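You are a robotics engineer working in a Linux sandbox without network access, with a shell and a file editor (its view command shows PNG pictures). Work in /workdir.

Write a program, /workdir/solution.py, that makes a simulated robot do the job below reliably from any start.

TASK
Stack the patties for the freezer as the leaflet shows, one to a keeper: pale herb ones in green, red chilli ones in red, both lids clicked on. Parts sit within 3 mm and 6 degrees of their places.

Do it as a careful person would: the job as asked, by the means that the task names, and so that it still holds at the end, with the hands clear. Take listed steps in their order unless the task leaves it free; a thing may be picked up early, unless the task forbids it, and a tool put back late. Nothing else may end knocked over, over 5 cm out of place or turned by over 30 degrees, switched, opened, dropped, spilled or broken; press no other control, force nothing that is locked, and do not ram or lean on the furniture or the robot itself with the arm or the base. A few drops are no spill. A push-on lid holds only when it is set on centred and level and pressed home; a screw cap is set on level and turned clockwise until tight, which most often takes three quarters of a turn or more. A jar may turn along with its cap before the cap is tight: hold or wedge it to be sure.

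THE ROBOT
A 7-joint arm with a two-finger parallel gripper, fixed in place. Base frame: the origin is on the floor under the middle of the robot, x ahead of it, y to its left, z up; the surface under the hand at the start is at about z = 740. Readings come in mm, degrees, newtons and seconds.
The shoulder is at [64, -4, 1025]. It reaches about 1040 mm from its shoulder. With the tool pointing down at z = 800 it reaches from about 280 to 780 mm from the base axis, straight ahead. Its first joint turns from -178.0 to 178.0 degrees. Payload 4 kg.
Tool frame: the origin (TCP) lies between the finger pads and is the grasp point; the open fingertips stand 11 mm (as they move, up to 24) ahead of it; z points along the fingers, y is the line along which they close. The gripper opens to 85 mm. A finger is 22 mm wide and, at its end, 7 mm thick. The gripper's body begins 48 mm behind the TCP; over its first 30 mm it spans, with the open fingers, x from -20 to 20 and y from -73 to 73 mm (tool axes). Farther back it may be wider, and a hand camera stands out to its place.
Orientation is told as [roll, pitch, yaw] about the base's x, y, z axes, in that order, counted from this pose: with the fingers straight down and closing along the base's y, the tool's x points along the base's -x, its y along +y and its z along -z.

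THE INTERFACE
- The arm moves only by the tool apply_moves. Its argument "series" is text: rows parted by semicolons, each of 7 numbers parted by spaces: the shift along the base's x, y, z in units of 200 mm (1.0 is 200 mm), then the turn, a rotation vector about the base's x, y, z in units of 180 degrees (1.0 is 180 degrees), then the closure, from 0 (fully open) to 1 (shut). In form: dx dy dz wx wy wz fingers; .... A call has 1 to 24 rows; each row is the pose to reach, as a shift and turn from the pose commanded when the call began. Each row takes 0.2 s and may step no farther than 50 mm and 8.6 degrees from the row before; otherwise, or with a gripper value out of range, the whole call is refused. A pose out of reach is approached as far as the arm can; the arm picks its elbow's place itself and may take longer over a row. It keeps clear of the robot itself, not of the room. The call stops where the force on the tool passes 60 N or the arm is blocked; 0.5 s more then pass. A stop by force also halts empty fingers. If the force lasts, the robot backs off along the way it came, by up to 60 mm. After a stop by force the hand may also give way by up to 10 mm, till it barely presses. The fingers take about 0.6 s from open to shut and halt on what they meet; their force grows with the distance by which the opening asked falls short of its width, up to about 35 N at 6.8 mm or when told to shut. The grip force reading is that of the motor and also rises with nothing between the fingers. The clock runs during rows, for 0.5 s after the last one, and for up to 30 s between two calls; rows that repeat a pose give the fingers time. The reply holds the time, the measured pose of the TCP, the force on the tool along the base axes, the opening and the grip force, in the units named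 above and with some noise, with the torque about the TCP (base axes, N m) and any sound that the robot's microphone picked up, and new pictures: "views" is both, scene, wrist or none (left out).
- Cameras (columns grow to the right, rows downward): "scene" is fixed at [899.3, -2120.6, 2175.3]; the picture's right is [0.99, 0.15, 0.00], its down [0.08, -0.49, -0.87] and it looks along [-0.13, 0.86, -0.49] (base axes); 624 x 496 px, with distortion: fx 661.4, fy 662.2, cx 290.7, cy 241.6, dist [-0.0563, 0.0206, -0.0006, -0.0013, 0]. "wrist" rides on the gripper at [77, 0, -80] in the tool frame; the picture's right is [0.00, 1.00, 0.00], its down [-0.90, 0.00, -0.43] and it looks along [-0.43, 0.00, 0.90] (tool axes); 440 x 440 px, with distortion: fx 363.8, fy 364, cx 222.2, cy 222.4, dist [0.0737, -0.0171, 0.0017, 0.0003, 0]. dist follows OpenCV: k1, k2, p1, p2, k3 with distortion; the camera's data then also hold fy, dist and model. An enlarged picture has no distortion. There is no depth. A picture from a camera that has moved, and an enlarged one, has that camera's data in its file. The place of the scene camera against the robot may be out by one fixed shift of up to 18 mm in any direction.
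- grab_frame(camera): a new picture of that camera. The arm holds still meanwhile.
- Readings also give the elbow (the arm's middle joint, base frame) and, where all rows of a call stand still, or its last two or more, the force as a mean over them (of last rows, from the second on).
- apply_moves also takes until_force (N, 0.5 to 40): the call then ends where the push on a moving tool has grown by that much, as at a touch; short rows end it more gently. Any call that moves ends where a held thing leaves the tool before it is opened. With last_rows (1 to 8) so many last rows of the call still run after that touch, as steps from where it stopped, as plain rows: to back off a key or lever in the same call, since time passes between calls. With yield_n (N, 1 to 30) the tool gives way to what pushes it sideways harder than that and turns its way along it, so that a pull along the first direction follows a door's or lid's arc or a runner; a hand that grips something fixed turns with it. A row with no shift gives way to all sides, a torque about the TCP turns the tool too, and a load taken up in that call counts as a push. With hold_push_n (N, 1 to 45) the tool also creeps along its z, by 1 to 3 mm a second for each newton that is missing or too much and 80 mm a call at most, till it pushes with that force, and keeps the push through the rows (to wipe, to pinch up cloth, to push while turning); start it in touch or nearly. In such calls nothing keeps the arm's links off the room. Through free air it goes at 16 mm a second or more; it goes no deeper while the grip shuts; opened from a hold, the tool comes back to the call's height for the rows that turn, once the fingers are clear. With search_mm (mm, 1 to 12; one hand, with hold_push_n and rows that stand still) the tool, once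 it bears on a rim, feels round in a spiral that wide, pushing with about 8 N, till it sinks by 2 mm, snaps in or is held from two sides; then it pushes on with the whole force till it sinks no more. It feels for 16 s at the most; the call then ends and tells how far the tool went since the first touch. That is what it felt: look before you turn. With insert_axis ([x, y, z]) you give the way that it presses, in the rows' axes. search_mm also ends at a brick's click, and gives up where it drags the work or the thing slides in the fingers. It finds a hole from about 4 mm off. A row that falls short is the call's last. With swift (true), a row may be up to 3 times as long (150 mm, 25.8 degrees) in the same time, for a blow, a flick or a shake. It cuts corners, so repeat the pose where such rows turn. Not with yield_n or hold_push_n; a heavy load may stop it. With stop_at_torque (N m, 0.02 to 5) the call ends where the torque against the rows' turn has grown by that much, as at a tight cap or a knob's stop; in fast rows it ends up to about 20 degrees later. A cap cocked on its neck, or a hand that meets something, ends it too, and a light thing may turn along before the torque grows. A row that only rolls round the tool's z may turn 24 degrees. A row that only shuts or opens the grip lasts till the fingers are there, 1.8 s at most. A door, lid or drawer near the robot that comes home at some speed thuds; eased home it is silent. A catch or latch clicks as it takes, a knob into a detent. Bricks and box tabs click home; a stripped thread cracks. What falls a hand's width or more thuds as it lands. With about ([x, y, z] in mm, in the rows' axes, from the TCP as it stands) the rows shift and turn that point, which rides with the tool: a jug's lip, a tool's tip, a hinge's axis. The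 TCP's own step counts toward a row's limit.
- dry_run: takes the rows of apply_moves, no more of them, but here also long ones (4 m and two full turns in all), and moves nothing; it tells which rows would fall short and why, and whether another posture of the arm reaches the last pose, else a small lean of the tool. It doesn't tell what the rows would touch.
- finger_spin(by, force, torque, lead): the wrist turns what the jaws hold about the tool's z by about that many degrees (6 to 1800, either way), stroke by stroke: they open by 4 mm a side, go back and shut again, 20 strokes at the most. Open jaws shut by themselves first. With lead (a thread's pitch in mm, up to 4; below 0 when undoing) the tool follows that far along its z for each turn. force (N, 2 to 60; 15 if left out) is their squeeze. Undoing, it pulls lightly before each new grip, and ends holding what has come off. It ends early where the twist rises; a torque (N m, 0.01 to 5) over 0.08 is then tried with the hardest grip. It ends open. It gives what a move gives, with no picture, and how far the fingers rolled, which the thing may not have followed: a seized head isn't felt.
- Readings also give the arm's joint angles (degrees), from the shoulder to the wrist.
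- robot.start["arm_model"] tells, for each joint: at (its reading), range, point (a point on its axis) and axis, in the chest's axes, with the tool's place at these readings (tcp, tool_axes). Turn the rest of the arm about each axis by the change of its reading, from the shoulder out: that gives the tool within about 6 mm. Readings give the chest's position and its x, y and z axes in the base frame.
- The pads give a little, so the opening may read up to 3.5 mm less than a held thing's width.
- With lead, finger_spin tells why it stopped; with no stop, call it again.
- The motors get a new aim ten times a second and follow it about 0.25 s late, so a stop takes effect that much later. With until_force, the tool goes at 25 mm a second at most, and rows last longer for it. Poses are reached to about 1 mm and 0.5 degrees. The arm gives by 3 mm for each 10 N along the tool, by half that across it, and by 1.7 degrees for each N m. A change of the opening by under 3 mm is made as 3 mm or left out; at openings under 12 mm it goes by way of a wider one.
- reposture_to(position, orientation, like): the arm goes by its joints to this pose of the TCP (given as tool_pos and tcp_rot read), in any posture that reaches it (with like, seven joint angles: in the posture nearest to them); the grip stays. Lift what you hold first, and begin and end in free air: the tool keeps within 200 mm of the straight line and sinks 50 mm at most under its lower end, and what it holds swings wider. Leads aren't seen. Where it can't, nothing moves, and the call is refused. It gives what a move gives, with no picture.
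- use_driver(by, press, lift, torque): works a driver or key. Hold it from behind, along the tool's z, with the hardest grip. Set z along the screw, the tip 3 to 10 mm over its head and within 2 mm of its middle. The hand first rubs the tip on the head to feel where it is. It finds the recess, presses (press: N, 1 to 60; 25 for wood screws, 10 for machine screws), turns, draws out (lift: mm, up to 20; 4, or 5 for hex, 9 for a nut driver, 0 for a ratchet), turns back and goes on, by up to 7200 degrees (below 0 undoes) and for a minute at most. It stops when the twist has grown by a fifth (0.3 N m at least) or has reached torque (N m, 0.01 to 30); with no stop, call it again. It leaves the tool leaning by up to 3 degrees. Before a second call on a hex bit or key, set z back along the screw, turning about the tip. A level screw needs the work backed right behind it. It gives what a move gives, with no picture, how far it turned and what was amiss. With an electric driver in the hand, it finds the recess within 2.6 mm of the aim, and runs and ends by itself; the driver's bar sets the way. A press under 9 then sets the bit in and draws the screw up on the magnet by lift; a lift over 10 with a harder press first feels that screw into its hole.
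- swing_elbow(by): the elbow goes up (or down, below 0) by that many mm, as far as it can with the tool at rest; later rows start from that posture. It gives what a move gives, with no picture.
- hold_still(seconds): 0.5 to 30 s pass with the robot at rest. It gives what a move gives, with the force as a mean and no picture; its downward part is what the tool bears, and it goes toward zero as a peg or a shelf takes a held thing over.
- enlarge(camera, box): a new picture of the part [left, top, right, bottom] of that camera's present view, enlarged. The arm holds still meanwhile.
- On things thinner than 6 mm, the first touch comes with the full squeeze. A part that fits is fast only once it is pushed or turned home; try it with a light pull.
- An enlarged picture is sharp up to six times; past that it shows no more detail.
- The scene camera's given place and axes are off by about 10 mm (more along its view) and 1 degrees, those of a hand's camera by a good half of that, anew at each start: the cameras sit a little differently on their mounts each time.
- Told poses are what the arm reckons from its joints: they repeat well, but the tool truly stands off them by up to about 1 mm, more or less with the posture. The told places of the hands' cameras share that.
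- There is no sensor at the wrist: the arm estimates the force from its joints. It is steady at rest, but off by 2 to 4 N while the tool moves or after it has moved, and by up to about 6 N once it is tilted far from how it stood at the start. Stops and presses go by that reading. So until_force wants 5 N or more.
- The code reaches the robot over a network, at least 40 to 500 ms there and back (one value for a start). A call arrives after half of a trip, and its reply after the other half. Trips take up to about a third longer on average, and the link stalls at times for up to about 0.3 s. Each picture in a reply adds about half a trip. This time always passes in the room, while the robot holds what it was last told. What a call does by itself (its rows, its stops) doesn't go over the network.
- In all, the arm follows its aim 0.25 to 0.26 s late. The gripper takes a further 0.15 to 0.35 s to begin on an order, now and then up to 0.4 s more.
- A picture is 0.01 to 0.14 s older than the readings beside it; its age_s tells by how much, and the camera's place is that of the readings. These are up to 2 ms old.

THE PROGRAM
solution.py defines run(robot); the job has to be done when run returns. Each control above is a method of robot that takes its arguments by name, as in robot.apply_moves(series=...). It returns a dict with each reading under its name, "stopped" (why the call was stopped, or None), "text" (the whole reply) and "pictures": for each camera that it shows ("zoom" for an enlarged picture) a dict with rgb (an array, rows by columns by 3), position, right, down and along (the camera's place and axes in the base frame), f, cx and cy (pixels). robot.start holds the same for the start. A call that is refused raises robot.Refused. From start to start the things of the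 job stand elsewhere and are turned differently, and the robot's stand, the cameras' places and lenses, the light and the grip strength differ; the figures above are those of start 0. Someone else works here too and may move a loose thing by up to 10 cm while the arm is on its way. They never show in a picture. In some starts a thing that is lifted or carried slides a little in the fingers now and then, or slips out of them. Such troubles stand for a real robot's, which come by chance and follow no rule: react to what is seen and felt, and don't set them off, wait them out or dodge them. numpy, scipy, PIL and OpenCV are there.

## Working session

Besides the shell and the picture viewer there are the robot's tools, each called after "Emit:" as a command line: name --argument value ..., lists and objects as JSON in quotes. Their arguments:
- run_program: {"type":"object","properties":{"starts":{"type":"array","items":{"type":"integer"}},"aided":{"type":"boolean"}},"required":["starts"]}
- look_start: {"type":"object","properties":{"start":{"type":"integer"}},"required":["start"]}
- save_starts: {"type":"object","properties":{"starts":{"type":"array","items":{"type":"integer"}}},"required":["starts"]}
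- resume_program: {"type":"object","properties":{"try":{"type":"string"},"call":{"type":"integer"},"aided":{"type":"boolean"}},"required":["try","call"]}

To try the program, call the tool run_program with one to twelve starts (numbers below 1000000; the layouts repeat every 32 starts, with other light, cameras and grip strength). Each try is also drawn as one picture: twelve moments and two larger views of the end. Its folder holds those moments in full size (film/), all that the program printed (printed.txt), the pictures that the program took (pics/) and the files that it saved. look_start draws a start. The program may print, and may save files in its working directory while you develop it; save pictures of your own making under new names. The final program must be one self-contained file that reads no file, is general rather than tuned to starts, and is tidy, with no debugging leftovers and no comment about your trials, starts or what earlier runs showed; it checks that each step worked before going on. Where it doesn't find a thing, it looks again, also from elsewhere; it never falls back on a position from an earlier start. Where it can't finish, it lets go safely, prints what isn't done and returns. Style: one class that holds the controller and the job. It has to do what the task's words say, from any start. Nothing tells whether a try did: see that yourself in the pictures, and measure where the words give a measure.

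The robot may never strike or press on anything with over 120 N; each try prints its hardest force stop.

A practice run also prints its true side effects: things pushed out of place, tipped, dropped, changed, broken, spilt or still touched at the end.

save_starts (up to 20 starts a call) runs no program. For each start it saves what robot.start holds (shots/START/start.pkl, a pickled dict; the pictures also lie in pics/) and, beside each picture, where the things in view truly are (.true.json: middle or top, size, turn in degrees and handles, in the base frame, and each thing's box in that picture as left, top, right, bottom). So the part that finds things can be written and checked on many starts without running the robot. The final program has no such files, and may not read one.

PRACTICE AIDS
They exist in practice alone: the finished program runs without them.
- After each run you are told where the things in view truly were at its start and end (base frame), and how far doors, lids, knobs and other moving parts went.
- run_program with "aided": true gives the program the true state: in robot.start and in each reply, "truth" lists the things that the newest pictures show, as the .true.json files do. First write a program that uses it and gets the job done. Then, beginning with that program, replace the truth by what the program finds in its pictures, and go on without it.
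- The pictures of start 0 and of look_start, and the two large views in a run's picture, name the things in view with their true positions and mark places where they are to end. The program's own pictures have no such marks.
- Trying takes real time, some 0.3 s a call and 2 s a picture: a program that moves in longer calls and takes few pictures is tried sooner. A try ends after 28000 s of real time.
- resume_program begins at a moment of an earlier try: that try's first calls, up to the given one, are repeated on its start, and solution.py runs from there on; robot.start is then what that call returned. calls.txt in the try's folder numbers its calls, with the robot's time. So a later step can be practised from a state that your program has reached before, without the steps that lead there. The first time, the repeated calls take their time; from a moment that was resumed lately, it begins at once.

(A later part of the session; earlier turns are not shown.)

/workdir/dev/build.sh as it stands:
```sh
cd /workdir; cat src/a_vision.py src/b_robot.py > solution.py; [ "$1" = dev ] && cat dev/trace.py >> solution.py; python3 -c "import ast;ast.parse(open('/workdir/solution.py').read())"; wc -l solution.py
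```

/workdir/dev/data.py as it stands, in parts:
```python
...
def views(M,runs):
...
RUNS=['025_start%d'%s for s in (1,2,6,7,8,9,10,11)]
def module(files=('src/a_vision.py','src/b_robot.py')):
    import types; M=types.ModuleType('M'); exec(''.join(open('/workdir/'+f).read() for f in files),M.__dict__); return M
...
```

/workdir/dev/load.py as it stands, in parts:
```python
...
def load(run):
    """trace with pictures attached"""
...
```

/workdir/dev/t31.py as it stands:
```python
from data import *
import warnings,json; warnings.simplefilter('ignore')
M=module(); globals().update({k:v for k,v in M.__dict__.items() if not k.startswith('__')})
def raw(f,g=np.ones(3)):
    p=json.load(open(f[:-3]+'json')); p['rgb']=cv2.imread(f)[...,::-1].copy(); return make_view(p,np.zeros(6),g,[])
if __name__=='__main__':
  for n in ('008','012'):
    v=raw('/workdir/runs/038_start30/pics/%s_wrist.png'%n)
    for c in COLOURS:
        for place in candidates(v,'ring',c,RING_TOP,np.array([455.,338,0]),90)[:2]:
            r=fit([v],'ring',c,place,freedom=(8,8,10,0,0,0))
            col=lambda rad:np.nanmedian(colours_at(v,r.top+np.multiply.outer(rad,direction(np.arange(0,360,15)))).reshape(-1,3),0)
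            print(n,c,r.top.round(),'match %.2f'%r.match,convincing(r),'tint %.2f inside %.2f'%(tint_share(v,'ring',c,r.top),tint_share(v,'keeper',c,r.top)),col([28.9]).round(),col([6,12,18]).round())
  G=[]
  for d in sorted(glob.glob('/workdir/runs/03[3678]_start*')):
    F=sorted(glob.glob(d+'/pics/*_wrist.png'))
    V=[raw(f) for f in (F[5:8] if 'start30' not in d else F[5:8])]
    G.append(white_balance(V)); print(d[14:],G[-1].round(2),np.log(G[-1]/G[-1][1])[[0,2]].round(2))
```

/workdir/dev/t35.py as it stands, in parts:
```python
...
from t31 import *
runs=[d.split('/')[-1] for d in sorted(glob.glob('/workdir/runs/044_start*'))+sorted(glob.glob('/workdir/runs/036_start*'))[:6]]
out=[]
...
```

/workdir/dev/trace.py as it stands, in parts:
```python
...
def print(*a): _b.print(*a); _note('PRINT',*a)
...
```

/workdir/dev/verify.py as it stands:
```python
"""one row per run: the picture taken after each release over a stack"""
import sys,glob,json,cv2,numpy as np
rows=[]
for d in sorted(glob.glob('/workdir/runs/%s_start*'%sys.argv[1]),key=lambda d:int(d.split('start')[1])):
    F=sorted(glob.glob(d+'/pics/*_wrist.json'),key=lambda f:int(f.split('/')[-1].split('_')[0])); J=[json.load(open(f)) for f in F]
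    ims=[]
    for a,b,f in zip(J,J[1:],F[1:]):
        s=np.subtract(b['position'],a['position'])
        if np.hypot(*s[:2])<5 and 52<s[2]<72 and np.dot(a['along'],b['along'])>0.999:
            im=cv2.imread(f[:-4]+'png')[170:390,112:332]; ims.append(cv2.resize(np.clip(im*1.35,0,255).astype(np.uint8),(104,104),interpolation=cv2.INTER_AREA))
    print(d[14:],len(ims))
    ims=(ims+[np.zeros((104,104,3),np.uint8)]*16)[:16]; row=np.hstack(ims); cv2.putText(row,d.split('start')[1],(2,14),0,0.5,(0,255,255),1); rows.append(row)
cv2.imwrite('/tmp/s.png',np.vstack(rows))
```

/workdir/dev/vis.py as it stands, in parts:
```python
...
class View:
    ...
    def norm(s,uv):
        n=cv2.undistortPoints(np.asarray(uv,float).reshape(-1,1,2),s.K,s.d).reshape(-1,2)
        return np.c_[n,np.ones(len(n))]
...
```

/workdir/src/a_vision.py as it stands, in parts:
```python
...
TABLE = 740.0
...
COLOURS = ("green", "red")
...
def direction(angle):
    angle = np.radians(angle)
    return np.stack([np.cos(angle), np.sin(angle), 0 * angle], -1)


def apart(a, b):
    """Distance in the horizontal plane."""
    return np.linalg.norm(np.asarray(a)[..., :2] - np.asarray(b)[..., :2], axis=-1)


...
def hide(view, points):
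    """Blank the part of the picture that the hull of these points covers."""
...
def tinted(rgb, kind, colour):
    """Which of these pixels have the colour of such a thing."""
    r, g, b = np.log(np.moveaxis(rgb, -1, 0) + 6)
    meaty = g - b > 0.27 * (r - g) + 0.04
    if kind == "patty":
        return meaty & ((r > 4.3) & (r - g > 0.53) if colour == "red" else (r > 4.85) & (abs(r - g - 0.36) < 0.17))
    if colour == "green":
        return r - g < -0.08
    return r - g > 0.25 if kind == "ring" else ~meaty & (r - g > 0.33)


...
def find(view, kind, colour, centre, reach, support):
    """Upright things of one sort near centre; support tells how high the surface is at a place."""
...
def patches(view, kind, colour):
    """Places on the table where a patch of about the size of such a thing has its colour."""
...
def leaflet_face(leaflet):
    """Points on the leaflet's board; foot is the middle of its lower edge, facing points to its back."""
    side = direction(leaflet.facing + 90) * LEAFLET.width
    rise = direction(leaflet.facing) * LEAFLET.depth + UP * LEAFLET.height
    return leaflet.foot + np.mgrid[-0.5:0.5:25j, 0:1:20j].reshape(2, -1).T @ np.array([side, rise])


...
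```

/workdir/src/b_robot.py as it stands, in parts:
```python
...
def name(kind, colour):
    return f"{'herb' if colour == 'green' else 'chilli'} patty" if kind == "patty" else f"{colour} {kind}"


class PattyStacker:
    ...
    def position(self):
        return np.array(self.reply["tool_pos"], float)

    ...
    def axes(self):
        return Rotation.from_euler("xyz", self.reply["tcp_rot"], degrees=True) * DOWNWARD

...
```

```bash
cd /workdir/dev; cat > t36.py <<'E'
import pickle,numpy as np
D=pickle.load(open('/tmp/t35.pkl','rb'))
def old(c,col):
    r,g,b=np.log(c.T+6); meaty=g-b>0.27*(r-g)+0.04
    return meaty & ((r > 4.3) & (r - g > 0.53) if col else (r > 4.85) & (abs(r - g - 0.36) < 0.17))
def new(c,col):
    r,g,b=np.log(c.T+6); meaty=g-b>0.27*(r-g)+0.04; yellow=g-b>0.66*(r-g)
    return meaty&~yellow&(r>4.3)&(r-g>0.4) if col else yellow&(r>4.85)&(r-b>0.36)&(r>g)
for run in sorted({d[0] for d in D}):
    s=run[4:].ljust(9)
    for col,own in enumerate(('herb patty','chilli patty')):
      s+=' ||'
      for n in('herb patty','chilli patty','patty plate','red lid','red keeper'):
        X=[d[3] for d in D if d[0]==run and d[2]==n]
        f=(lambda a:np.percentile(a,12)) if n==own else (lambda a:np.percentile(a,97))
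        s+=' %s%s %.2f>%.2f'%('*' if n==own else '',n[0]+n.split()[1][:2],f([old(c,col).mean() for c in X]),f([new(c,col).mean() for c in X]))
    print(s)
E
python3 t36.py
```

```text
start101  || *hpa 0.95>0.97 cpa 0.17>0.62 ppl 0.00>0.00 rli 0.00>0.00 rke 0.00>0.00 || hpa 0.01>0.00 *cpa 0.86>0.55 ppl 0.00>0.00 rli 0.09>0.09 rke 0.06>0.06
start104  || *hpa 0.96>0.97 cpa 0.31>0.64 ppl 0.00>0.00 rli 0.00>0.00 rke 0.00>0.00 || hpa 0.05>0.00 *cpa 0.79>0.54 ppl 0.00>0.00 rli 0.03>0.03 rke 0.00>0.00
start106  || *hpa 0.99>0.99 cpa 0.04>0.60 ppl 0.11>0.11 rli 0.00>0.00 rke 0.00>0.00 || hpa 0.00>0.00 *cpa 0.97>0.51 ppl 0.04>0.01 rli 0.07>0.07 rke 0.07>0.07
start109  || *hpa 0.84>0.97 cpa 0.33>0.60 ppl 0.01>0.03 rli 0.24>0.24 rke 0.00>0.00 || hpa 0.00>0.00 *cpa 0.72>0.73 ppl 0.03>0.01 rli 0.17>0.12 rke 0.00>0.00
start75   || *hpa 0.99>1.00 cpa 0.05>0.58 ppl 0.00>0.00 rli 0.00>0.00 rke 0.00>0.00 || hpa 0.01>0.00 *cpa 0.98>0.64 ppl 0.00>0.00 rli 0.03>0.03 rke 0.00>0.00
start76   || *hpa 0.97>0.99 cpa 0.06>0.57 ppl 0.10>0.10 rli 0.00>0.03 rke 0.00>0.00 || hpa 0.01>0.00 *cpa 0.94>0.54 ppl 0.00>0.00 rli 0.25>0.23 rke 0.00>0.00
start220  || *hpa 0.92>0.99 cpa 0.57>0.58 ppl 0.08>0.08 rli 0.00>0.00 rke 0.00>0.00 || hpa 0.06>0.00 *cpa 0.62>0.63 ppl 0.01>0.00 rli 0.00>0.00 rke 0.00>0.00
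start224  || *hpa 0.94>0.96 cpa 0.16>0.65 ppl 0.00>0.00 rli 0.00>0.00 rke 0.00>0.00 || hpa 0.03>0.00 *cpa 0.91>0.46 ppl 0.00>0.00 rli 0.03>0.03 rke 0.00>0.00
start245  || *hpa 0.96>0.87 cpa 0.01>0.55 ppl 0.11>0.11 rli 0.00>0.05 rke 0.00>0.00 || hpa 0.03>0.00 *cpa 0.85>0.57 ppl 0.07>0.07 rli 0.41>0.36 rke 0.01>0.01
start248  || *hpa 0.94>0.98 cpa 0.09>0.49 ppl 0.01>0.03 rli 0.00>0.00 rke 0.00>0.00 || hpa 0.02>0.00 *cpa 0.92>0.63 ppl 0.01>0.00 rli 0.06>0.06 rke 0.00>0.00
start249  || *hpa 0.82>0.92 cpa 0.11>0.58 ppl 0.00>0.00 rli 0.00>0.00 rke 0.00>0.00 || hpa 0.11>0.00 *cpa 0.88>0.46 ppl 0.00>0.00 rli 0.03>0.03 rke 0.00>0.00
start269  || *hpa 0.24>0.91 cpa 0.61>0.83 ppl 0.02>0.14 rli 0.06>0.06 rke 0.00>0.00 || hpa 0.01>0.00 *cpa 0.47>0.26 ppl 0.05>0.02 rli 0.05>0.04 rke 0.01>0.01
start270  || *hpa 0.97>0.99 cpa 0.13>0.65 ppl 0.11>0.11 rli 0.00>0.00 rke 0.00>0.00 || hpa 0.05>0.00 *cpa 0.87>0.56 ppl 0.01>0.00 rli 0.04>0.04 rke 0.00>0.00
start30   || *hpa 0.93>0.99 cpa 0.16>0.76 ppl 0.06>0.06 rli 0.00>0.00 rke 0.00>0.00 || hpa 0.01>0.00 *cpa 0.69>0.27 ppl 0.00>0.00 rli 0.07>0.07 rke 0.11>0.11
```

```bash
cd /workdir/dev; python3 - <<'E'
s=open('t36.py').read()
a=s.index('def new'); b=s.index('for run')
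s=s[:a]+'''def new(c,col):
    r,g,b=np.log(c.T+6); meaty=g-b>0.27*(r-g)+0.04; yellow=c@[-1,3,-2]>0
    return meaty&~yellow&(r>4.3)&(r-g>0.4) if col else meaty&yellow&(r>4.85)&(r-b>0.36)&(r>g)
'''+s[b:]
open('t36.py','w').write(s)
E
python3 t36.py
```

```text
start101  || *hpa 0.95>0.97 cpa 0.17>0.00 ppl 0.00>0.00 rli 0.00>0.00 rke 0.00>0.00 || hpa 0.01>0.00 *cpa 0.86>0.98 ppl 0.00>0.00 rli 0.09>0.09 rke 0.06>0.06
start104  || *hpa 0.96>0.97 cpa 0.31>0.00 ppl 0.00>0.00 rli 0.00>0.00 rke 0.00>0.00 || hpa 0.05>0.00 *cpa 0.79>0.96 ppl 0.00>0.00 rli 0.03>0.03 rke 0.00>0.00
start106  || *hpa 0.99>0.99 cpa 0.04>0.00 ppl 0.11>0.11 rli 0.00>0.00 rke 0.00>0.00 || hpa 0.00>0.00 *cpa 0.97>0.99 ppl 0.04>0.04 rli 0.07>0.07 rke 0.07>0.07
start109  || *hpa 0.84>0.97 cpa 0.33>0.00 ppl 0.01>0.03 rli 0.24>0.23 rke 0.00>0.00 || hpa 0.00>0.00 *cpa 0.72>1.00 ppl 0.03>0.03 rli 0.17>0.17 rke 0.00>0.00
start75   || *hpa 0.99>1.00 cpa 0.05>0.00 ppl 0.00>0.00 rli 0.00>0.00 rke 0.00>0.00 || hpa 0.01>0.00 *cpa 0.98>1.00 ppl 0.00>0.00 rli 0.03>0.03 rke 0.00>0.00
start76   || *hpa 0.97>0.99 cpa 0.06>0.00 ppl 0.10>0.10 rli 0.00>0.00 rke 0.00>0.00 || hpa 0.01>0.00 *cpa 0.94>0.98 ppl 0.00>0.00 rli 0.25>0.25 rke 0.00>0.00
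start220  || *hpa 0.92>0.99 cpa 0.57>0.52 ppl 0.08>0.08 rli 0.00>0.00 rke 0.00>0.00 || hpa 0.06>0.00 *cpa 0.62>0.70 ppl 0.01>0.00 rli 0.00>0.00 rke 0.00>0.00
start224  || *hpa 0.94>0.96 cpa 0.16>0.00 ppl 0.00>0.00 rli 0.00>0.00 rke 0.00>0.00 || hpa 0.03>0.00 *cpa 0.91>1.00 ppl 0.00>0.00 rli 0.03>0.03 rke 0.00>0.00
start245  || *hpa 0.96>0.92 cpa 0.01>0.00 ppl 0.11>0.11 rli 0.00>0.00 rke 0.00>0.00 || hpa 0.03>0.00 *cpa 0.85>0.85 ppl 0.07>0.07 rli 0.41>0.41 rke 0.01>0.01
start248  || *hpa 0.94>0.98 cpa 0.09>0.00 ppl 0.01>0.01 rli 0.00>0.00 rke 0.00>0.00 || hpa 0.02>0.00 *cpa 0.92>0.99 ppl 0.01>0.01 rli 0.06>0.06 rke 0.00>0.00
start249  || *hpa 0.82>0.92 cpa 0.11>0.00 ppl 0.00>0.00 rli 0.00>0.00 rke 0.00>0.00 || hpa 0.11>0.00 *cpa 0.88>0.96 ppl 0.00>0.00 rli 0.03>0.03 rke 0.00>0.00
start269  || *hpa 0.24>0.91 cpa 0.61>0.17 ppl 0.02>0.11 rli 0.06>0.06 rke 0.00>0.00 || hpa 0.01>0.00 *cpa 0.47>0.90 ppl 0.05>0.05 rli 0.05>0.05 rke 0.01>0.01
start270  || *hpa 0.97>0.99 cpa 0.13>0.00 ppl 0.11>0.11 rli 0.00>0.00 rke 0.00>0.00 || hpa 0.05>0.00 *cpa 0.87>0.99 ppl 0.01>0.01 rli 0.04>0.04 rke 0.00>0.00
start30   || *hpa 0.93>0.99 cpa 0.16>0.00 ppl 0.06>0.06 rli 0.00>0.00 rke 0.00>0.00 || hpa 0.01>0.00 *cpa 0.69>0.80 ppl 0.00>0.00 rli 0.07>0.07 rke 0.11>0.11
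```

```bash
cd /workdir; cp src/a_vision.py dev/a_vision_v4.py; cp src/b_robot.py dev/b_robot_v4.py; python3 - <<'E'
p='src/a_vision.py'; s=open(p).read()
old='''    if kind == "patty":
        return meaty & ((r > 4.3) & (r - g > 0.53) if colour == "red" else (r > 4.85) & (abs(r - g - 0.36) < 0.17))
'''
new='''    if kind == "patty":
        yellowish = rgb @ np.float32([-1, 3, -2]) > 0  # a matter of hue, which glare leaves as it is
        if colour == "red":
            return meaty & ~yellowish & (r > 4.3) & (r - g > 0.4)
        return meaty & yellowish & (r > 4.85) & (r > g) & (r - b > 0.36)
'''
assert old in s; open(p,'w').write(s.replace(old,new))
E
cd dev; cat > t38.py <<'E'
"""old against new patty detection on recorded pictures"""
from t31 import *
O=module(('dev/a_vision_v4.py','dev/b_robot_v4.py'))
runs=[d.split('/')[-1] for d in sorted(glob.glob('/workdir/runs/044_start*'))+sorted(glob.glob('/workdir/runs/036_start*'))[:6]][int(sys.argv[1])::2]
for run in runs:
    st={k:[0,0,0,0] for k in 'ON'}
    for _,i,r,notes,mk in views(M,[run]):
        if i>135 or r['tool_pos'][2]<880: continue
        v=mk(); T=r.get('truth') or []
        plates=[np.array(t['centre']) for t in T if 'plate' in t['name']]
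        sup=lambda p:TABLE+5*any(apart(p,q)<95 for q in plates)
        drop=v.origin[2]-TABLE; centre=v.origin+v.axes[:,2]*drop/-v.axes[2,2]
        for t in T:
            if t['name']=='leaflet': hide(v,leaflet_face(Record(foot=np.array([*t['centre'][:2],TABLE])-95*direction(t['yaw']+90),facing=t['yaw']+90)))
        for k,X in (('O',O),('N',M)):
            for c in COLOURS:
                true=[np.array(t['centre']) for t in T if t['name']==name('patty',c)]
                for f in X.find(v,'patty',c,centre,0.85*drop,sup):
                    ok=any(apart(f.top,q)<6 for q in true); st[k][0 if ok else 1]+=1
                    if not ok and f.seen>0.8: print('   false',k,run,i,c,f.top.round(),'%.2f'%f.match,[t['name'] for t in T if apart(f.top,t['centre'])<45])
                for p in X.patches(v,'patty',c): st[k][2 if any(apart(p,q)<40 for q in true) else 3]+=1
    print(run,st,flush=True)
E
(OMP_NUM_THREADS=1 python3 t38.py 0 > /tmp/a.txt 2>&1 &) ; OMP_NUM_THREADS=1 python3 t38.py 1 > /tmp/b.txt 2>&1; sleep 15; cat /tmp/a.txt /tmp/b.txt
```

```text
044_start220 {'O': [21, 0, 27, 1], 'N': [21, 0, 27, 1]}
   false O 044_start245 135 green [472.  98. 759.] 0.75 ['green keeper', 'herb patty', 'green keeper', 'herb patty']
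   false N 044_start245 135 green [472.  98. 759.] 0.75 ['green keeper', 'herb patty', 'green keeper', 'herb patty']
044_start245 {'O': [22, 1, 28, 4], 'N': [22, 1, 28, 4]}
044_start249 {'O': [23, 4, 28, 2], 'N': [23, 4, 29, 7]}
044_start270 {'O': [21, 0, 30, 6], 'N': [21, 0, 30, 5]}
036_start101 {'O': [21, 1, 27, 2], 'N': [21, 1, 27, 1]}
036_start106 {'O': [17, 0, 22, 0], 'N': [17, 0, 22, 0]}
   false O 036_start75 66 green [523. 337. 759.] 0.96 ['green keeper', 'herb patty']
   false N 036_start75 66 green [523. 337. 759.] 0.96 ['green keeper', 'herb patty']
   false O 036_start75 68 green [526. 340. 759.] 1.00 ['green keeper', 'herb patty']
   false N 036_start75 68 green [526. 340. 759.] 1.00 ['green keeper', 'herb patty']
036_start75 {'O': [23, 3, 34, 1], 'N': [23, 3, 34, 4]}
044_start224 {'O': [19, 0, 26, 0], 'N': [19, 0, 26, 0]}
044_start248 {'O': [28, 0, 37, 2], 'N': [28, 0, 37, 1]}
044_start269 {'O': [14, 0, 25, 16], 'N': [25, 0, 29, 19]}
044_start30 {'O': [21, 0, 25, 0], 'N': [21, 0, 25, 0]}
036_start104 {'O': [20, 0, 24, 0], 'N': [20, 0, 24, 0]}
036_start109 {'O': [18, 0, 23, 4], 'N': [18, 0, 23, 5]}
036_start76 {'O': [17, 0, 23, 0], 'N': [17, 0, 24, 0]}
```

```bash
cd /workdir; sh dev/build.sh; awk 'length>120' solution.py; grep -n "truth\|open(\|pickle\|_note" solution.py; tail -4 solution.py; md5sum solution.py
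```

```text
1240 solution.py


def run(robot):
    PattyStacker(robot).work()
7fdca4f6e6ad316d549ed845da995b0d  solution.py
```

Emit:
run_program --starts '[1012,1013,1014,1015,1016,1017,1018,1019,1020,1021,1022,1023]'

```text
start 1012: the program ran to its end; ended at 563 s after 294 calls; force stops 0; side effects: none; picture: runs/045_start1012/film.png
truly, at the start (base frame, mm): keeper holder middle [481.0, 344.0, 749.0], turned -39.0 degrees; green keeper middle [265.0, 339.0, 758.0], turned -49.0 degrees; herb patty middle [447.0, 692.0, 749.0], turned 47.0 degrees; green keeper middle [336.0, 274.0, 758.0], turned -68.0 degrees; herb patty middle [491.0, 503.0, 749.0], turned -8.0 degrees; green keeper middle [188.0, 664.0, 758.0], turned 147.0 degrees; herb patty middle [212.0, 426.0, 749.0], turned 124.0 degrees; red keeper middle [487.0, 176.0, 758.0], turned 41.0 degrees; chilli patty middle [392.0, 197.0, 749.0], turned -21.0 degrees; red keeper middle [824.0, 45.0, 758.0], turned -120.0 degrees; chilli patty middle [875.0, 218.0, 749.0], turned 146.0 degrees; red keeper middle [673.0, -46.0, 758.0], turned 168.0 degrees; chilli patty middle [652.0, 175.0, 754.0], turned -16.0 degrees; green lid middle [612.0, 427.0, 752.0], turned -25.0 degrees; red lid middle [604.0, 53.0, 752.0], turned -142.0 degrees
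truly, at the end (base frame, mm): keeper holder middle [481.0, 344.0, 749.0], turned -39.0 degrees; green keeper middle [444.0, 385.0, 800.0], turned -63.0 degrees; green keeper middle [443.0, 384.0, 770.0], turned -66.0 degrees; green keeper middle [444.0, 384.0, 830.0], turned 114.0 degrees; red keeper middle [529.0, 316.0, 770.0], turned 52.0 degrees; red keeper middle [529.0, 317.0, 830.0], turned -89.0 degrees; red keeper middle [529.0, 317.0, 800.0], turned -152.0 degrees; green lid middle [444.0, 384.0, 854.0], turned -18.0 degrees; red lid middle [529.0, 317.0, 854.0], turned -113.0 degrees
Both stacks are filled and closed.

start 1013: the program ran to its end; ended at 514 s after 267 calls; force stops 0; side effects: none; picture: runs/045_start1013/film.png
truly, at the start (base frame, mm): keeper holder middle [494.0, 42.0, 749.0], turned -91.0 degrees; green keeper middle [346.0, 197.0, 758.0], turned -83.0 degrees; herb patty middle [619.0, 88.0, 749.0], turned -144.0 degrees; green keeper middle [327.0, 316.0, 758.0], turned 95.0 degrees; herb patty middle [438.0, 477.0, 749.0], turned 90.0 degrees; green keeper middle [334.0, 516.0, 758.0], turned -39.0 degrees; herb patty middle [603.0, 263.0, 755.0], turned -53.0 degrees; red keeper middle [374.0, -103.0, 758.0], turned 69.0 degrees; chilli patty middle [499.0, -194.0, 754.0], turned 91.0 degrees; red keeper middle [394.0, -217.0, 758.0], turned -162.0 degrees; red keeper middle [338.0, -359.0, 758.0], turned 118.0 degrees; chilli patty middle [673.0, -355.0, 749.0], turned 101.0 degrees; green lid middle [337.0, 109.0, 752.0], turned -103.0 degrees; red lid middle [339.0, -2.0, 752.0], turned -34.0 degrees; patty plate middle [551.0, 290.0, 747.0], turned 82.0 degrees
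truly, at the end (base frame, mm): keeper holder middle [494.0, 42.0, 749.0], turned -91.0 degrees; green keeper middle [503.0, 98.0, 770.0], turned -106.0 degrees; green keeper middle [504.0, 98.0, 800.0], turned 58.0 degrees; green keeper middle [504.0, 99.0, 830.0], turned -88.0 degrees; red keeper middle [502.0, -12.0, 770.0], turned 86.0 degrees; red keeper middle [502.0, -12.0, 800.0], turned -131.0 degrees; red keeper middle [503.0, -11.0, 830.0], turned 169.0 degrees; green lid middle [504.0, 99.0, 854.0], turned -112.0 degrees; red lid middle [503.0, -11.0, 854.0], turned -34.0 degrees; patty plate middle [546.0, -181.0, 747.0], turned 91.0 degrees; leaflet middle [795.0, -28.0, 873.0], turned -88.0 degrees
Both stacks are filled and closed.

start 1014: the program ran to its end; ended at 549 s after 269 calls; force stops 0; side effects: none; picture: runs/045_start1014/film.png
truly, at the start (base frame, mm): keeper holder middle [574.0, 280.0, 749.0], turned -60.0 degrees; green keeper middle [324.0, 284.0, 758.0], turned 145.0 degrees; herb patty middle [192.0, 514.0, 749.0], turned 30.0 degrees; green keeper middle [247.0, 355.0, 758.0], turned -163.0 degrees; herb patty middle [370.0, 447.0, 754.0], turned -126.0 degrees; green keeper middle [102.0, 441.0, 758.0], turned 158.0 degrees; herb patty middle [235.0, 225.0, 749.0], turned -90.0 degrees; red keeper middle [403.0, 95.0, 758.0], turned 32.0 degrees; chilli patty middle [846.0, -45.0, 749.0], turned -153.0 degrees; red keeper middle [633.0, -43.0, 758.0], turned 46.0 degrees; chilli patty middle [857.0, 224.0, 749.0], turned -1.0 degrees; red keeper middle [715.0, -127.0, 758.0], turned -37.0 degrees; chilli patty middle [709.0, 137.0, 754.0], turned -77.0 degrees; green lid middle [419.0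, 208.0, 752.0], turned 74.0 degrees; red lid middle [524.0, 76.0, 752.0], turned 127.0 degrees; patty plate middle [739.0, 98.0, 747.0], turned 143.0 degrees
truly, at the end (base frame, mm): keeper holder middle [574.0, 280.0, 749.0], turned -60.0 degrees; green keeper middle [554.0, 331.0, 770.0], turned 132.0 degrees; green keeper middle [555.0, 332.0, 800.0], turned 169.0 degrees; green keeper middle [555.0, 333.0, 830.0], turned 108.0 degrees; red keeper middle [609.0, 236.0, 770.0], turned 39.0 degrees; red keeper middle [610.0, 235.0, 800.0], turned 75.0 degrees; red keeper middle [610.0, 234.0, 830.0], turned -3.0 degrees; green lid middle [555.0, 333.0, 854.0], turned 78.0 degrees; red lid middle [610.0, 234.0, 854.0], turned 141.0 degrees
Both stacks are filled and closed.

start 1015: the program ran to its end; ended at 523 s after 269 calls; force stops 0; side effects: none; picture: runs/045_start1015/film.png
truly, at the start (base frame, mm): keeper holder middle [536.0, 379.0, 749.0], turned -46.0 degrees; green keeper middle [349.0, 325.0, 758.0], turned 28.0 degrees; herb patty middle [338.0, 699.0, 749.0], turned 126.0 degrees; green keeper middle [288.0, 418.0, 758.0], turned 0.0 degrees; herb patty middle [269.0, 616.0, 749.0], turned -98.0 degrees; green keeper middle [197.0, 490.0, 758.0], turned -104.0 degrees; herb patty middle [449.0, 531.0, 754.0], turned 171.0 degrees; red keeper middle [546.0, 134.0, 758.0], turned 123.0 degrees; chilli patty middle [875.0, -17.0, 749.0], turned -21.0 degrees; red keeper middle [626.0, 82.0, 758.0], turned 118.0 degrees; chilli patty middle [731.0, 46.0, 749.0], turned -8.0 degrees; chilli patty middle [667.0, 441.0, 749.0], turned 52.0 degrees; green lid middle [407.0, 254.0, 752.0], turned -25.0 degrees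; red lid middle [470.0, 187.0, 752.0], turned 137.0 degrees
truly, at the end (base frame, mm): keeper holder middle [536.0, 379.0, 749.0], turned -46.0 degrees; green keeper middle [504.0, 425.0, 770.0], turned 23.0 degrees; green keeper middle [504.0, 426.0, 800.0], turned -18.0 degrees; green keeper middle [503.0, 427.0, 830.0], turned -137.0 degrees; red keeper middle [579.0, 345.0, 770.0], turned 139.0 degrees; red keeper middle [580.0, 345.0, 800.0], turned 143.0 degrees; red keeper middle [580.0, 345.0, 830.0], turned -92.0 degrees; green lid middle [503.0, 427.0, 854.0], turned -17.0 degrees; red lid middle [580.0, 345.0, 854.0], turned 147.0 degrees
Both stacks are filled and closed.

start 1016: the program ran to its end; ended at 665 s after 284 calls; force stops 0; side effects: none; picture: runs/045_start1016/film.png
truly, at the start (base frame, mm): keeper holder middle [491.0, 312.0, 749.0], turned 37.0 degrees; green keeper middle [299.0, 305.0, 758.0], turned 136.0 degrees; herb patty middle [225.0, 416.0, 749.0], turned -43.0 degrees; green keeper middle [199.0, 323.0, 758.0], turned -143.0 degrees; herb patty middle [458.0, 495.0, 749.0], turned 106.0 degrees; green keeper middle [99.0, 545.0, 758.0], turned -132.0 degrees; herb patty middle [520.0, 571.0, 749.0], turned 140.0 degrees; red keeper middle [568.0, -81.0, 758.0], turned -49.0 degrees; chilli patty middle [493.0, 94.0, 749.0], turned 129.0 degrees; red keeper middle [564.0, 35.0, 758.0], turned 127.0 degrees; chilli patty middle [739.0, 89.0, 754.0], turned 139.0 degrees; red keeper middle [729.0, -155.0, 758.0], turned -150.0 degrees; chilli patty middle [625.0, 251.0, 749.0], turned 131.0 degrees; green lid middle [352.0, 211.0, 752.0], turned 31.0 degrees; red lid middle [536.0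, 174.0, 752.0], turned 151.0 degrees; patty plate middle [332.0, 488.0, 747.0], turned 135.0 degrees
truly, at the end (base frame, mm): keeper holder middle [491.0, 312.0, 749.0], turned 37.0 degrees; green keeper middle [444.0, 285.0, 770.0], turned 121.0 degrees; green keeper middle [443.0, 286.0, 800.0], turned -173.0 degrees; green keeper middle [443.0, 287.0, 830.0], turned -133.0 degrees; red keeper middle [532.0, 352.0, 800.0], turned -52.0 degrees; red keeper middle [531.0, 351.0, 770.0], turned 109.0 degrees; red keeper middle [532.0, 352.0, 830.0], turned -155.0 degrees; green lid middle [443.0, 287.0, 854.0], turned 66.0 degrees; red lid middle [532.0, 352.0, 854.0], turned 117.0 degrees
green keeper: it slipped out of the fingers
Both stacks are filled and closed.

start 1017: the program ran to its end; ended at 528 s after 273 calls; force stops 0; side effects: none; picture: runs/045_start1017/film.png
truly, at the start (base frame, mm): keeper holder middle [498.0, -71.0, 749.0], turned -84.0 degrees; green keeper middle [336.0, 135.0, 758.0], turned 100.0 degrees; herb patty middle [382.0, 7.0, 749.0], turned 13.0 degrees; green keeper middle [366.0, 380.0, 758.0], turned 151.0 degrees; herb patty middle [641.0, 158.0, 749.0], turned 92.0 degrees; green keeper middle [381.0, 252.0, 758.0], turned 86.0 degrees; herb patty middle [650.0, 303.0, 749.0], turned -13.0 degrees; red keeper middle [318.0, -166.0, 758.0], turned -81.0 degrees; red keeper middle [320.0, -285.0, 758.0], turned -42.0 degrees; red keeper middle [354.0, -424.0, 758.0], turned -84.0 degrees; chilli patty middle [614.0, -456.0, 749.0], turned 4.0 degrees; green lid middle [314.0, -75.0, 752.0], turned 104.0 degrees; red lid middle [618.0, 58.0, 752.0], turned 106.0 degrees; patty plate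 middle [530.0, 210.0, 747.0], turned 90.0 degrees
truly, at the end (base frame, mm): keeper holder middle [498.0, -71.0, 749.0], turned -84.0 degrees; green keeper middle [501.0, -15.0, 770.0], turned 73.0 degrees; green keeper middle [502.0, -15.0, 830.0], turned 98.0 degrees; green keeper middle [501.0, -15.0, 800.0], turned 46.0 degrees; red keeper middle [511.0, -125.0, 770.0], turned -63.0 degrees; red keeper middle [511.0, -125.0, 800.0], turned -9.0 degrees; red keeper middle [512.0, -126.0, 830.0], turned -45.0 degrees; green lid middle [502.0, -15.0, 854.0], turned 119.0 degrees; red lid middle [512.0, -126.0, 854.0], turned 84.0 degrees; patty plate middle [530.0, -310.0, 747.0], turned 90.0 degrees
Both stacks are filled and closed.

start 1018: the program ran to its end; ended at 578 s after 282 calls; force stops 0; side effects: none; picture: runs/045_start1018/film.png
truly, at the start (base frame, mm): keeper holder middle [524.0, 311.0, 749.0], turned -47.0 degrees; green keeper middle [314.0, 367.0, 758.0], turned 51.0 degrees; herb patty middle [568.0, 464.0, 749.0], turned 56.0 degrees; green keeper middle [148.0, 533.0, 758.0], turned -52.0 degrees; herb patty middle [653.0, 391.0, 749.0], turned -69.0 degrees; green keeper middle [241.0, 437.0, 758.0], turned 19.0 degrees; herb patty middle [223.0, 602.0, 749.0], turned 140.0 degrees; red keeper middle [724.0, -70.0, 758.0], turned 2.0 degrees; chilli patty middle [782.0, 153.0, 754.0], turned -123.0 degrees; red keeper middle [591.0, 41.0, 758.0], turned 155.0 degrees; chilli patty middle [910.0, 220.0, 749.0], turned -139.0 degrees; red keeper middle [886.0, 51.0, 758.0], turned 164.0 degrees; chilli patty middle [721.0, 307.0, 749.0], turned -154.0 degrees; green lid middle [428.0, 232.0,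 752.0], turned 173.0 degrees; red lid middle [492.0, 154.0, 752.0], turned 52.0 degrees; patty plate middle [368.0, 523.0, 747.0], turned 135.0 degrees
truly, at the end (base frame, mm): keeper holder middle [524.0, 311.0, 749.0], turned -47.0 degrees; green keeper middle [493.0, 357.0, 770.0], turned 34.0 degrees; green keeper middle [494.0, 358.0, 830.0], turned -94.0 degrees; green keeper middle [494.0, 358.0, 800.0], turned -10.0 degrees; red keeper middle [568.0, 275.0, 800.0], turned 40.0 degrees; red keeper middle [568.0, 276.0, 770.0], turned 179.0 degrees; red keeper middle [569.0, 275.0, 830.0], turned -165.0 degrees; green lid middle [494.0, 358.0, 854.0], turned 137.0 degrees; red lid middle [569.0, 275.0, 854.0], turned 60.0 degrees
green lid: it slipped out of the fingers
Both stacks are filled and closed.

start 1019: the program ran to its end; ended at 606 s after 266 calls; force stops 0; side effects: none; picture: runs/045_start1019/film.png
truly, at the start (base frame, mm): keeper holder middle [512.0, 243.0, 749.0], turned -41.0 degrees; green keeper middle [332.0, 262.0, 758.0], turned 135.0 degrees; herb patty middle [333.0, 467.0, 754.0], turned 160.0 degrees; green keeper middle [241.0, 305.0, 758.0], turned 129.0 degrees; herb patty middle [231.0, 564.0, 749.0], turned 12.0 degrees; green keeper middle [175.0, 397.0, 758.0], turned 143.0 degrees; herb patty middle [421.0, 438.0, 754.0], turned 131.0 degrees; red keeper middle [547.0, 378.0, 758.0], turned 45.0 degrees; chilli patty middle [609.0, 84.0, 749.0], turned -63.0 degrees; red keeper middle [773.0, -131.0, 758.0], turned -112.0 degrees; chilli patty middle [569.0, 12.0, 749.0], turned 60.0 degrees; red keeper middle [646.0, -62.0, 758.0], turned -146.0 degrees; chilli patty middle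 [661.0, 261.0, 749.0], turned 14.0 degrees; green lid middle [398.0, 139.0, 752.0], turned -31.0 degrees; red lid middle [460.0, 59.0, 752.0], turned -125.0 degrees; patty plate middle [375.0, 451.0, 747.0], turned 132.0 degrees
truly, at the end (base frame, mm): keeper holder middle [512.0, 243.0, 749.0], turned -41.0 degrees; green keeper middle [476.0, 286.0, 770.0], turned 125.0 degrees; green keeper middle [475.0, 285.0, 800.0], turned 103.0 degrees; green keeper middle [475.0, 284.0, 830.0], turned 104.0 degrees; red keeper middle [558.0, 213.0, 770.0], turned 31.0 degrees; red keeper middle [558.0, 212.0, 830.0], turned -78.0 degrees; red keeper middle [558.0, 213.0, 800.0], turned -117.0 degrees; green lid middle [475.0, 284.0, 854.0], turned -19.0 degrees; red lid middle [558.0, 212.0, 854.0], turned -111.0 degrees
Both stacks are filled and closed.

start 1020: the program ran to its end; ended at 584 s after 271 calls; force stops 0; side effects: none; picture: runs/045_start1020/film.png
truly, at the start (base frame, mm): keeper holder middle [607.0, -124.0, 749.0], turned 86.0 degrees; green keeper middle [526.0, 308.0, 758.0], turned -7.0 degrees; herb patty middle [344.0, 50.0, 749.0], turned 121.0 degrees; green keeper middle [340.0, 188.0, 758.0], turned 30.0 degrees; herb patty middle [665.0, 197.0, 749.0], turned 21.0 degrees; green keeper middle [373.0, 285.0, 758.0], turned -4.0 degrees; herb patty middle [565.0, 145.0, 754.0], turned -130.0 degrees; red keeper middle [491.0, -248.0, 758.0], turned 83.0 degrees; chilli patty middle [408.0, -575.0, 749.0], turned -56.0 degrees; red keeper middle [319.0, -382.0, 758.0], turned 110.0 degrees; chilli patty middle [573.0, -549.0, 749.0], turned 92.0 degrees; red keeper middle [352.0, -483.0, 758.0],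 turned 16.0 degrees; chilli patty middle [450.0, -139.0, 749.0], turned 23.0 degrees; green lid middle [359.0, -142.0, 752.0], turned 117.0 degrees; red lid middle [387.0, -250.0, 752.0], turned -124.0 degrees; patty plate middle [530.0, -410.0, 747.0], turned 90.0 degrees
truly, at the end (base frame, mm): keeper holder middle [607.0, -124.0, 749.0], turned 86.0 degrees; green keeper middle [597.0, -179.0, 800.0], turned -60.0 degrees; green keeper middle [596.0, -179.0, 770.0], turned -23.0 degrees; green keeper middle [597.0, -180.0, 830.0], turned -65.0 degrees; red keeper middle [603.0, -69.0, 770.0], turned 106.0 degrees; red keeper middle [603.0, -69.0, 800.0], turned 160.0 degrees; red keeper middle [603.0, -68.0, 830.0], turned 68.0 degrees; green lid middle [597.0, -180.0, 854.0], turned 124.0 degrees; red lid middle [603.0, -68.0, 854.0], turned -93.0 degrees; patty plate middle [530.0, 110.0, 747.0], turned 90.0 degrees
Both stacks are filled and closed.

start 1021: the program ran to its end; ended at 633 s after 266 calls; force stops 0; side effects: none; picture: runs/045_start1021/film.png
truly, at the start (base frame, mm): keeper holder middle [490.0, 278.0, 749.0], turned -45.0 degrees; green keeper middle [207.0, 297.0, 758.0], turned 31.0 degrees; herb patty middle [300.0, 353.0, 749.0], turned -66.0 degrees; green keeper middle [204.0, 628.0, 758.0], turned 109.0 degrees; herb patty middle [523.0, 420.0, 749.0], turned -121.0 degrees; green keeper middle [324.0, 235.0, 758.0], turned 23.0 degrees; herb patty middle [106.0, 438.0, 749.0], turned 120.0 degrees; red keeper middle [825.0, -24.0, 758.0], turned 38.0 degrees; chilli patty middle [586.0, -100.0, 749.0], turned 122.0 degrees; red keeper middle [530.0, -40.0, 758.0], turned 125.0 degrees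; chilli patty middle [718.0, -124.0, 749.0], turned -117.0 degrees; red keeper middle [634.0, -15.0, 758.0], turned 136.0 degrees; chilli patty middle [555.0, 57.0, 749.0], turned -98.0 degrees; green lid middle [613.0, 319.0, 752.0], turned 175.0 degrees; red lid middle [462.0, 106.0, 752.0], turned 44.0 degrees; patty plate middle [700.0, 120.0, 747.0], turned 135.0 degrees
truly, at the end (base frame, mm): keeper holder middle [490.0, 278.0, 749.0], turned -45.0 degrees; green keeper middle [457.0, 323.0, 800.0], turned 6.0 degrees; green keeper middle [457.0, 324.0, 830.0], turned 72.0 degrees; green keeper middle [456.0, 323.0, 770.0], turned 22.0 degrees; red keeper middle [534.0, 245.0, 830.0], turned 66.0 degrees; red keeper middle [534.0, 245.0, 800.0], turned 157.0 degrees; red keeper middle [534.0, 244.0, 770.0], turned 165.0 degrees; green lid middle [457.0, 324.0, 854.0], turned -176.0 degrees; red lid middle [534.0, 245.0, 854.0], turned 56.0 degrees
Both stacks are filled and closed.

start 1022: the program ran to its end; ended at 524 s after 265 calls; force stops 0; side effects: none; picture: runs/045_start1022/film.png
truly, at the start (base frame, mm): keeper holder middle [455.0, 338.0, 749.0], turned -29.0 degrees; green keeper middle [251.0, 363.0, 758.0], turned 133.0 degrees; herb patty middle [408.0, 664.0, 749.0], turned 46.0 degrees; green keeper middle [191.0, 422.0, 758.0], turned 130.0 degrees; herb patty middle [342.0, 515.0, 754.0], turned -134.0 degrees; green keeper middle [151.0, 523.0, 758.0], turned -19.0 degrees; herb patty middle [228.0, 661.0, 749.0], turned -117.0 degrees; red keeper middle [543.0, 139.0, 758.0], turned 145.0 degrees; chilli patty middle [620.0, 424.0, 749.0], turned 111.0 degrees; red keeper middle [794.0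, 56.0, 758.0], turned -107.0 degrees; chilli patty middle [562.0, 29.0, 749.0], turned -79.0 degrees; red keeper middle [703.0, -37.0, 758.0], turned -115.0 degrees; chilli patty middle [479.0, 74.0, 749.0], turned 127.0 degrees; green lid middle [562.0, 486.0, 752.0], turned -45.0 degrees; red lid middle [406.0, 179.0, 752.0], turned -45.0 degrees; patty plate middle [700.0, 191.0, 747.0], turned 135.0 degrees
truly, at the end (base frame, mm): keeper holder middle [455.0, 338.0, 749.0], turned -29.0 degrees; green keeper middle [411.0, 372.0, 770.0], turned 102.0 degrees; green keeper middle [411.0, 372.0, 800.0], turned 104.0 degrees; green keeper middle [412.0, 373.0, 830.0], turned -53.0 degrees; red keeper middle [507.0, 318.0, 770.0], turned 165.0 degrees; red keeper middle [508.0, 319.0, 800.0], turned -76.0 degrees; red keeper middle [508.0, 318.0, 830.0], turned -74.0 degrees; green lid middle [412.0, 373.0, 854.0], turned -8.0 degrees; red lid middle [508.0, 318.0, 854.0], turned -38.0 degrees
Both stacks are filled and closed.

start 1023: the program ran to its end; ended at 514 s after 264 calls; force stops 0; side effects: none; picture: runs/045_start1023/film.png
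truly, at the start (base frame, mm): keeper holder middle [473.0, -143.0, 749.0], turned -89.0 degrees; green keeper middle [359.0, 8.0, 758.0], turned -66.0 degrees; herb patty middle [672.0, 190.0, 749.0], turned -67.0 degrees; green keeper middle [344.0, 111.0, 758.0], turned 70.0 degrees; herb patty middle [501.0, 308.0, 749.0], turned 143.0 degrees; green keeper middle [408.0, 301.0, 758.0], turned 60.0 degrees; herb patty middle [536.0, 74.0, 754.0], turned 53.0 degrees; red keeper middle [370.0, -300.0, 758.0], turned 90.0 degrees; chilli patty middle [293.0, -281.0, 749.0], turned -77.0 degrees; red keeper middle [372.0, -381.0, 758.0], turned 90.0 degrees; chilli patty middle [626.0, -67.0, 749.0], turned -174.0 degrees; red keeper middle [333.0, -501.0, 758.0], turned 155.0 degrees; chilli patty middle [647.0, -254.0, 749.0], turned -95.0 degrees; green lid middle [366.0, -98.0, 752.0], turned 1.0 degrees; red lid middle [352.0, -197.0, 752.0], turned 102.0 degrees; patty plate middle [516.0, 99.0, 747.0], turned 92.0 degrees
truly, at the end (base frame, mm): keeper holder middle [473.0, -143.0, 749.0], turned -89.0 degrees; green keeper middle [480.0, -88.0, 770.0], turned -97.0 degrees; green keeper middle [480.0, -89.0, 800.0], turned 37.0 degrees; green keeper middle [481.0, -89.0, 830.0], turned 5.0 degrees; red keeper middle [482.0, -198.0, 770.0], turned 109.0 degrees; red keeper middle [483.0, -198.0, 800.0], turned 116.0 degrees; red keeper middle [484.0, -198.0, 830.0], turned -169.0 degrees; green lid middle [481.0, -89.0, 854.0], turned 23.0 degrees; red lid middle [484.0, -198.0, 854.0], turned 111.0 degrees
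Both stacks are filled and closed.
```

```bash
cd /workdir/dev; OMP_NUM_THREADS=1 python3 verify.py 045 | tr '\n' ' '; cat > t39.py <<'E'
"""how far each level ends from its ring's middle (truth of the aided runs; whole mm)"""
import sys,glob,pickle,numpy as np
rows=[]
for f in sorted(glob.glob('/workdir/runs/*/trace.pkl')):
    run=f.split('/')[-2]
    if int(run[:3])<int(sys.argv[1]): continue
    log=pickle.load(open(f,'rb')); last={}
    for _,_,r in log:
        for t in r.get('truth') or []:
            z=round(t['centre'][2])
            if t['name']=='keeper holder': last['h']=t
            if 'keeper' in t['name'] and 'holder' not in t['name'] and min(abs(z-q) for q in(770,800,830))<=0: last[t['name'].split()[0],z]=t
            if 'lid' in t['name'] and z==854: last[t['name'].split()[0],z]=t
    if len(last)<9: continue
    h=last['h']; a=np.radians(h['yaw']); u=np.array([np.cos(a),np.sin(a)]); w=np.array([-u[1],u[0]])
    for c,s in(('green',-1),('red',1)):
        ring=np.array(h['centre'][:2])+55*s*u+8*w
        rad=ring-[60,0]; rad/=np.linalg.norm(rad)
        D=np.array([np.array(last[c,z]['centre'][:2])-ring for z in(770,800,830,854)])
        rows.append((run,c,D@np.array([u,w]).T,D@np.array([rad,[-rad[1],rad[0]]]).T,[last[c,z]['tilt'] for z in(770,800,830,854)]))
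H=np.array([r[2] for r in rows]); R=np.array([r[3] for r in rows]); print(len(rows))
print('holder frame mean',H.mean(0).round(2).tolist(),'sd',H.std(0).round(2).tolist())
print('radial frame mean',R.mean(0).round(2).tolist(),'sd',R.std(0).round(2).tolist())
N=np.linalg.norm(H,axis=2); print('dist pct 50/90/100',np.percentile(N,[50,90,100],axis=0).round(1).tolist())
S=np.linalg.norm(np.diff(H,axis=1),axis=2); print('step rms',np.sqrt((S**2).mean(0)).round(2),'max',S.max(0))
print('tilt max',np.max([r[4] for r in rows],0))
for i in np.argsort(-N[:,2])[:8]: print(rows[i][0],rows[i][1],R[i].round(1).tolist())
E
python3 t39.py 25
```

```text
045_start1012 14 045_start1013 14 045_start1014 14 045_start1015 14 045_start1016 14 045_start1017 14 045_start1018 14 045_start1019 14 045_start1020 14 045_start1021 14 045_start1022 14 045_start1023 14 102
holder frame mean [[0.05, -0.24], [0.18, 0.19], [0.22, 0.21], [0.22, 0.21]] sd [[0.61, 0.61], [0.89, 0.97], [1.2, 1.23], [1.2, 1.23]]
radial frame mean [[0.17, -0.11], [0.72, -0.09], [0.85, -0.14], [0.85, -0.14]] sd [[0.66, 0.58], [0.71, 0.88], [0.99, 1.14], [0.99, 1.14]]
dist pct 50/90/100 [[0.6, 1.3, 1.4, 1.4], [1.4, 1.8, 2.5, 2.5], [2.3, 3.1, 3.8, 3.8]]
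step rms [1.04 0.83 0.  ] max [1.41421356 1.41421356 0.        ]
tilt max [0 0 0 0]
027_start5 green [[2.2, 0.7], [2.2, 0.7], [3.6, 1.2], [3.6, 1.2]]
044_start248 red [[1.0, -0.1], [1.8, -0.7], [3.2, -0.5], [3.2, -0.5]]
027_start5 red [[1.7, -0.2], [1.7, -0.2], [3.1, 0.1], [3.1, 0.1]]
036_start101 green [[2.2, 0.7], [2.6, 1.6], [2.6, 1.6], [2.6, 1.6]]
033_start69 red [[1.4, 1.2], [1.4, 1.2], [2.0, 2.0], [2.0, 2.0]]
027_start9 green [[0.3, -0.8], [0.9, -1.5], [1.6, -2.3], [1.6, -2.3]]
033_start64 green [[0.7, -0.1], [1.2, 0.7], [2.6, 1.0], [2.6, 1.0]]
028_start14 green [[0.4, 0.3], [1.8, 0.6], [2.3, 1.4], [2.3, 1.4]]
```

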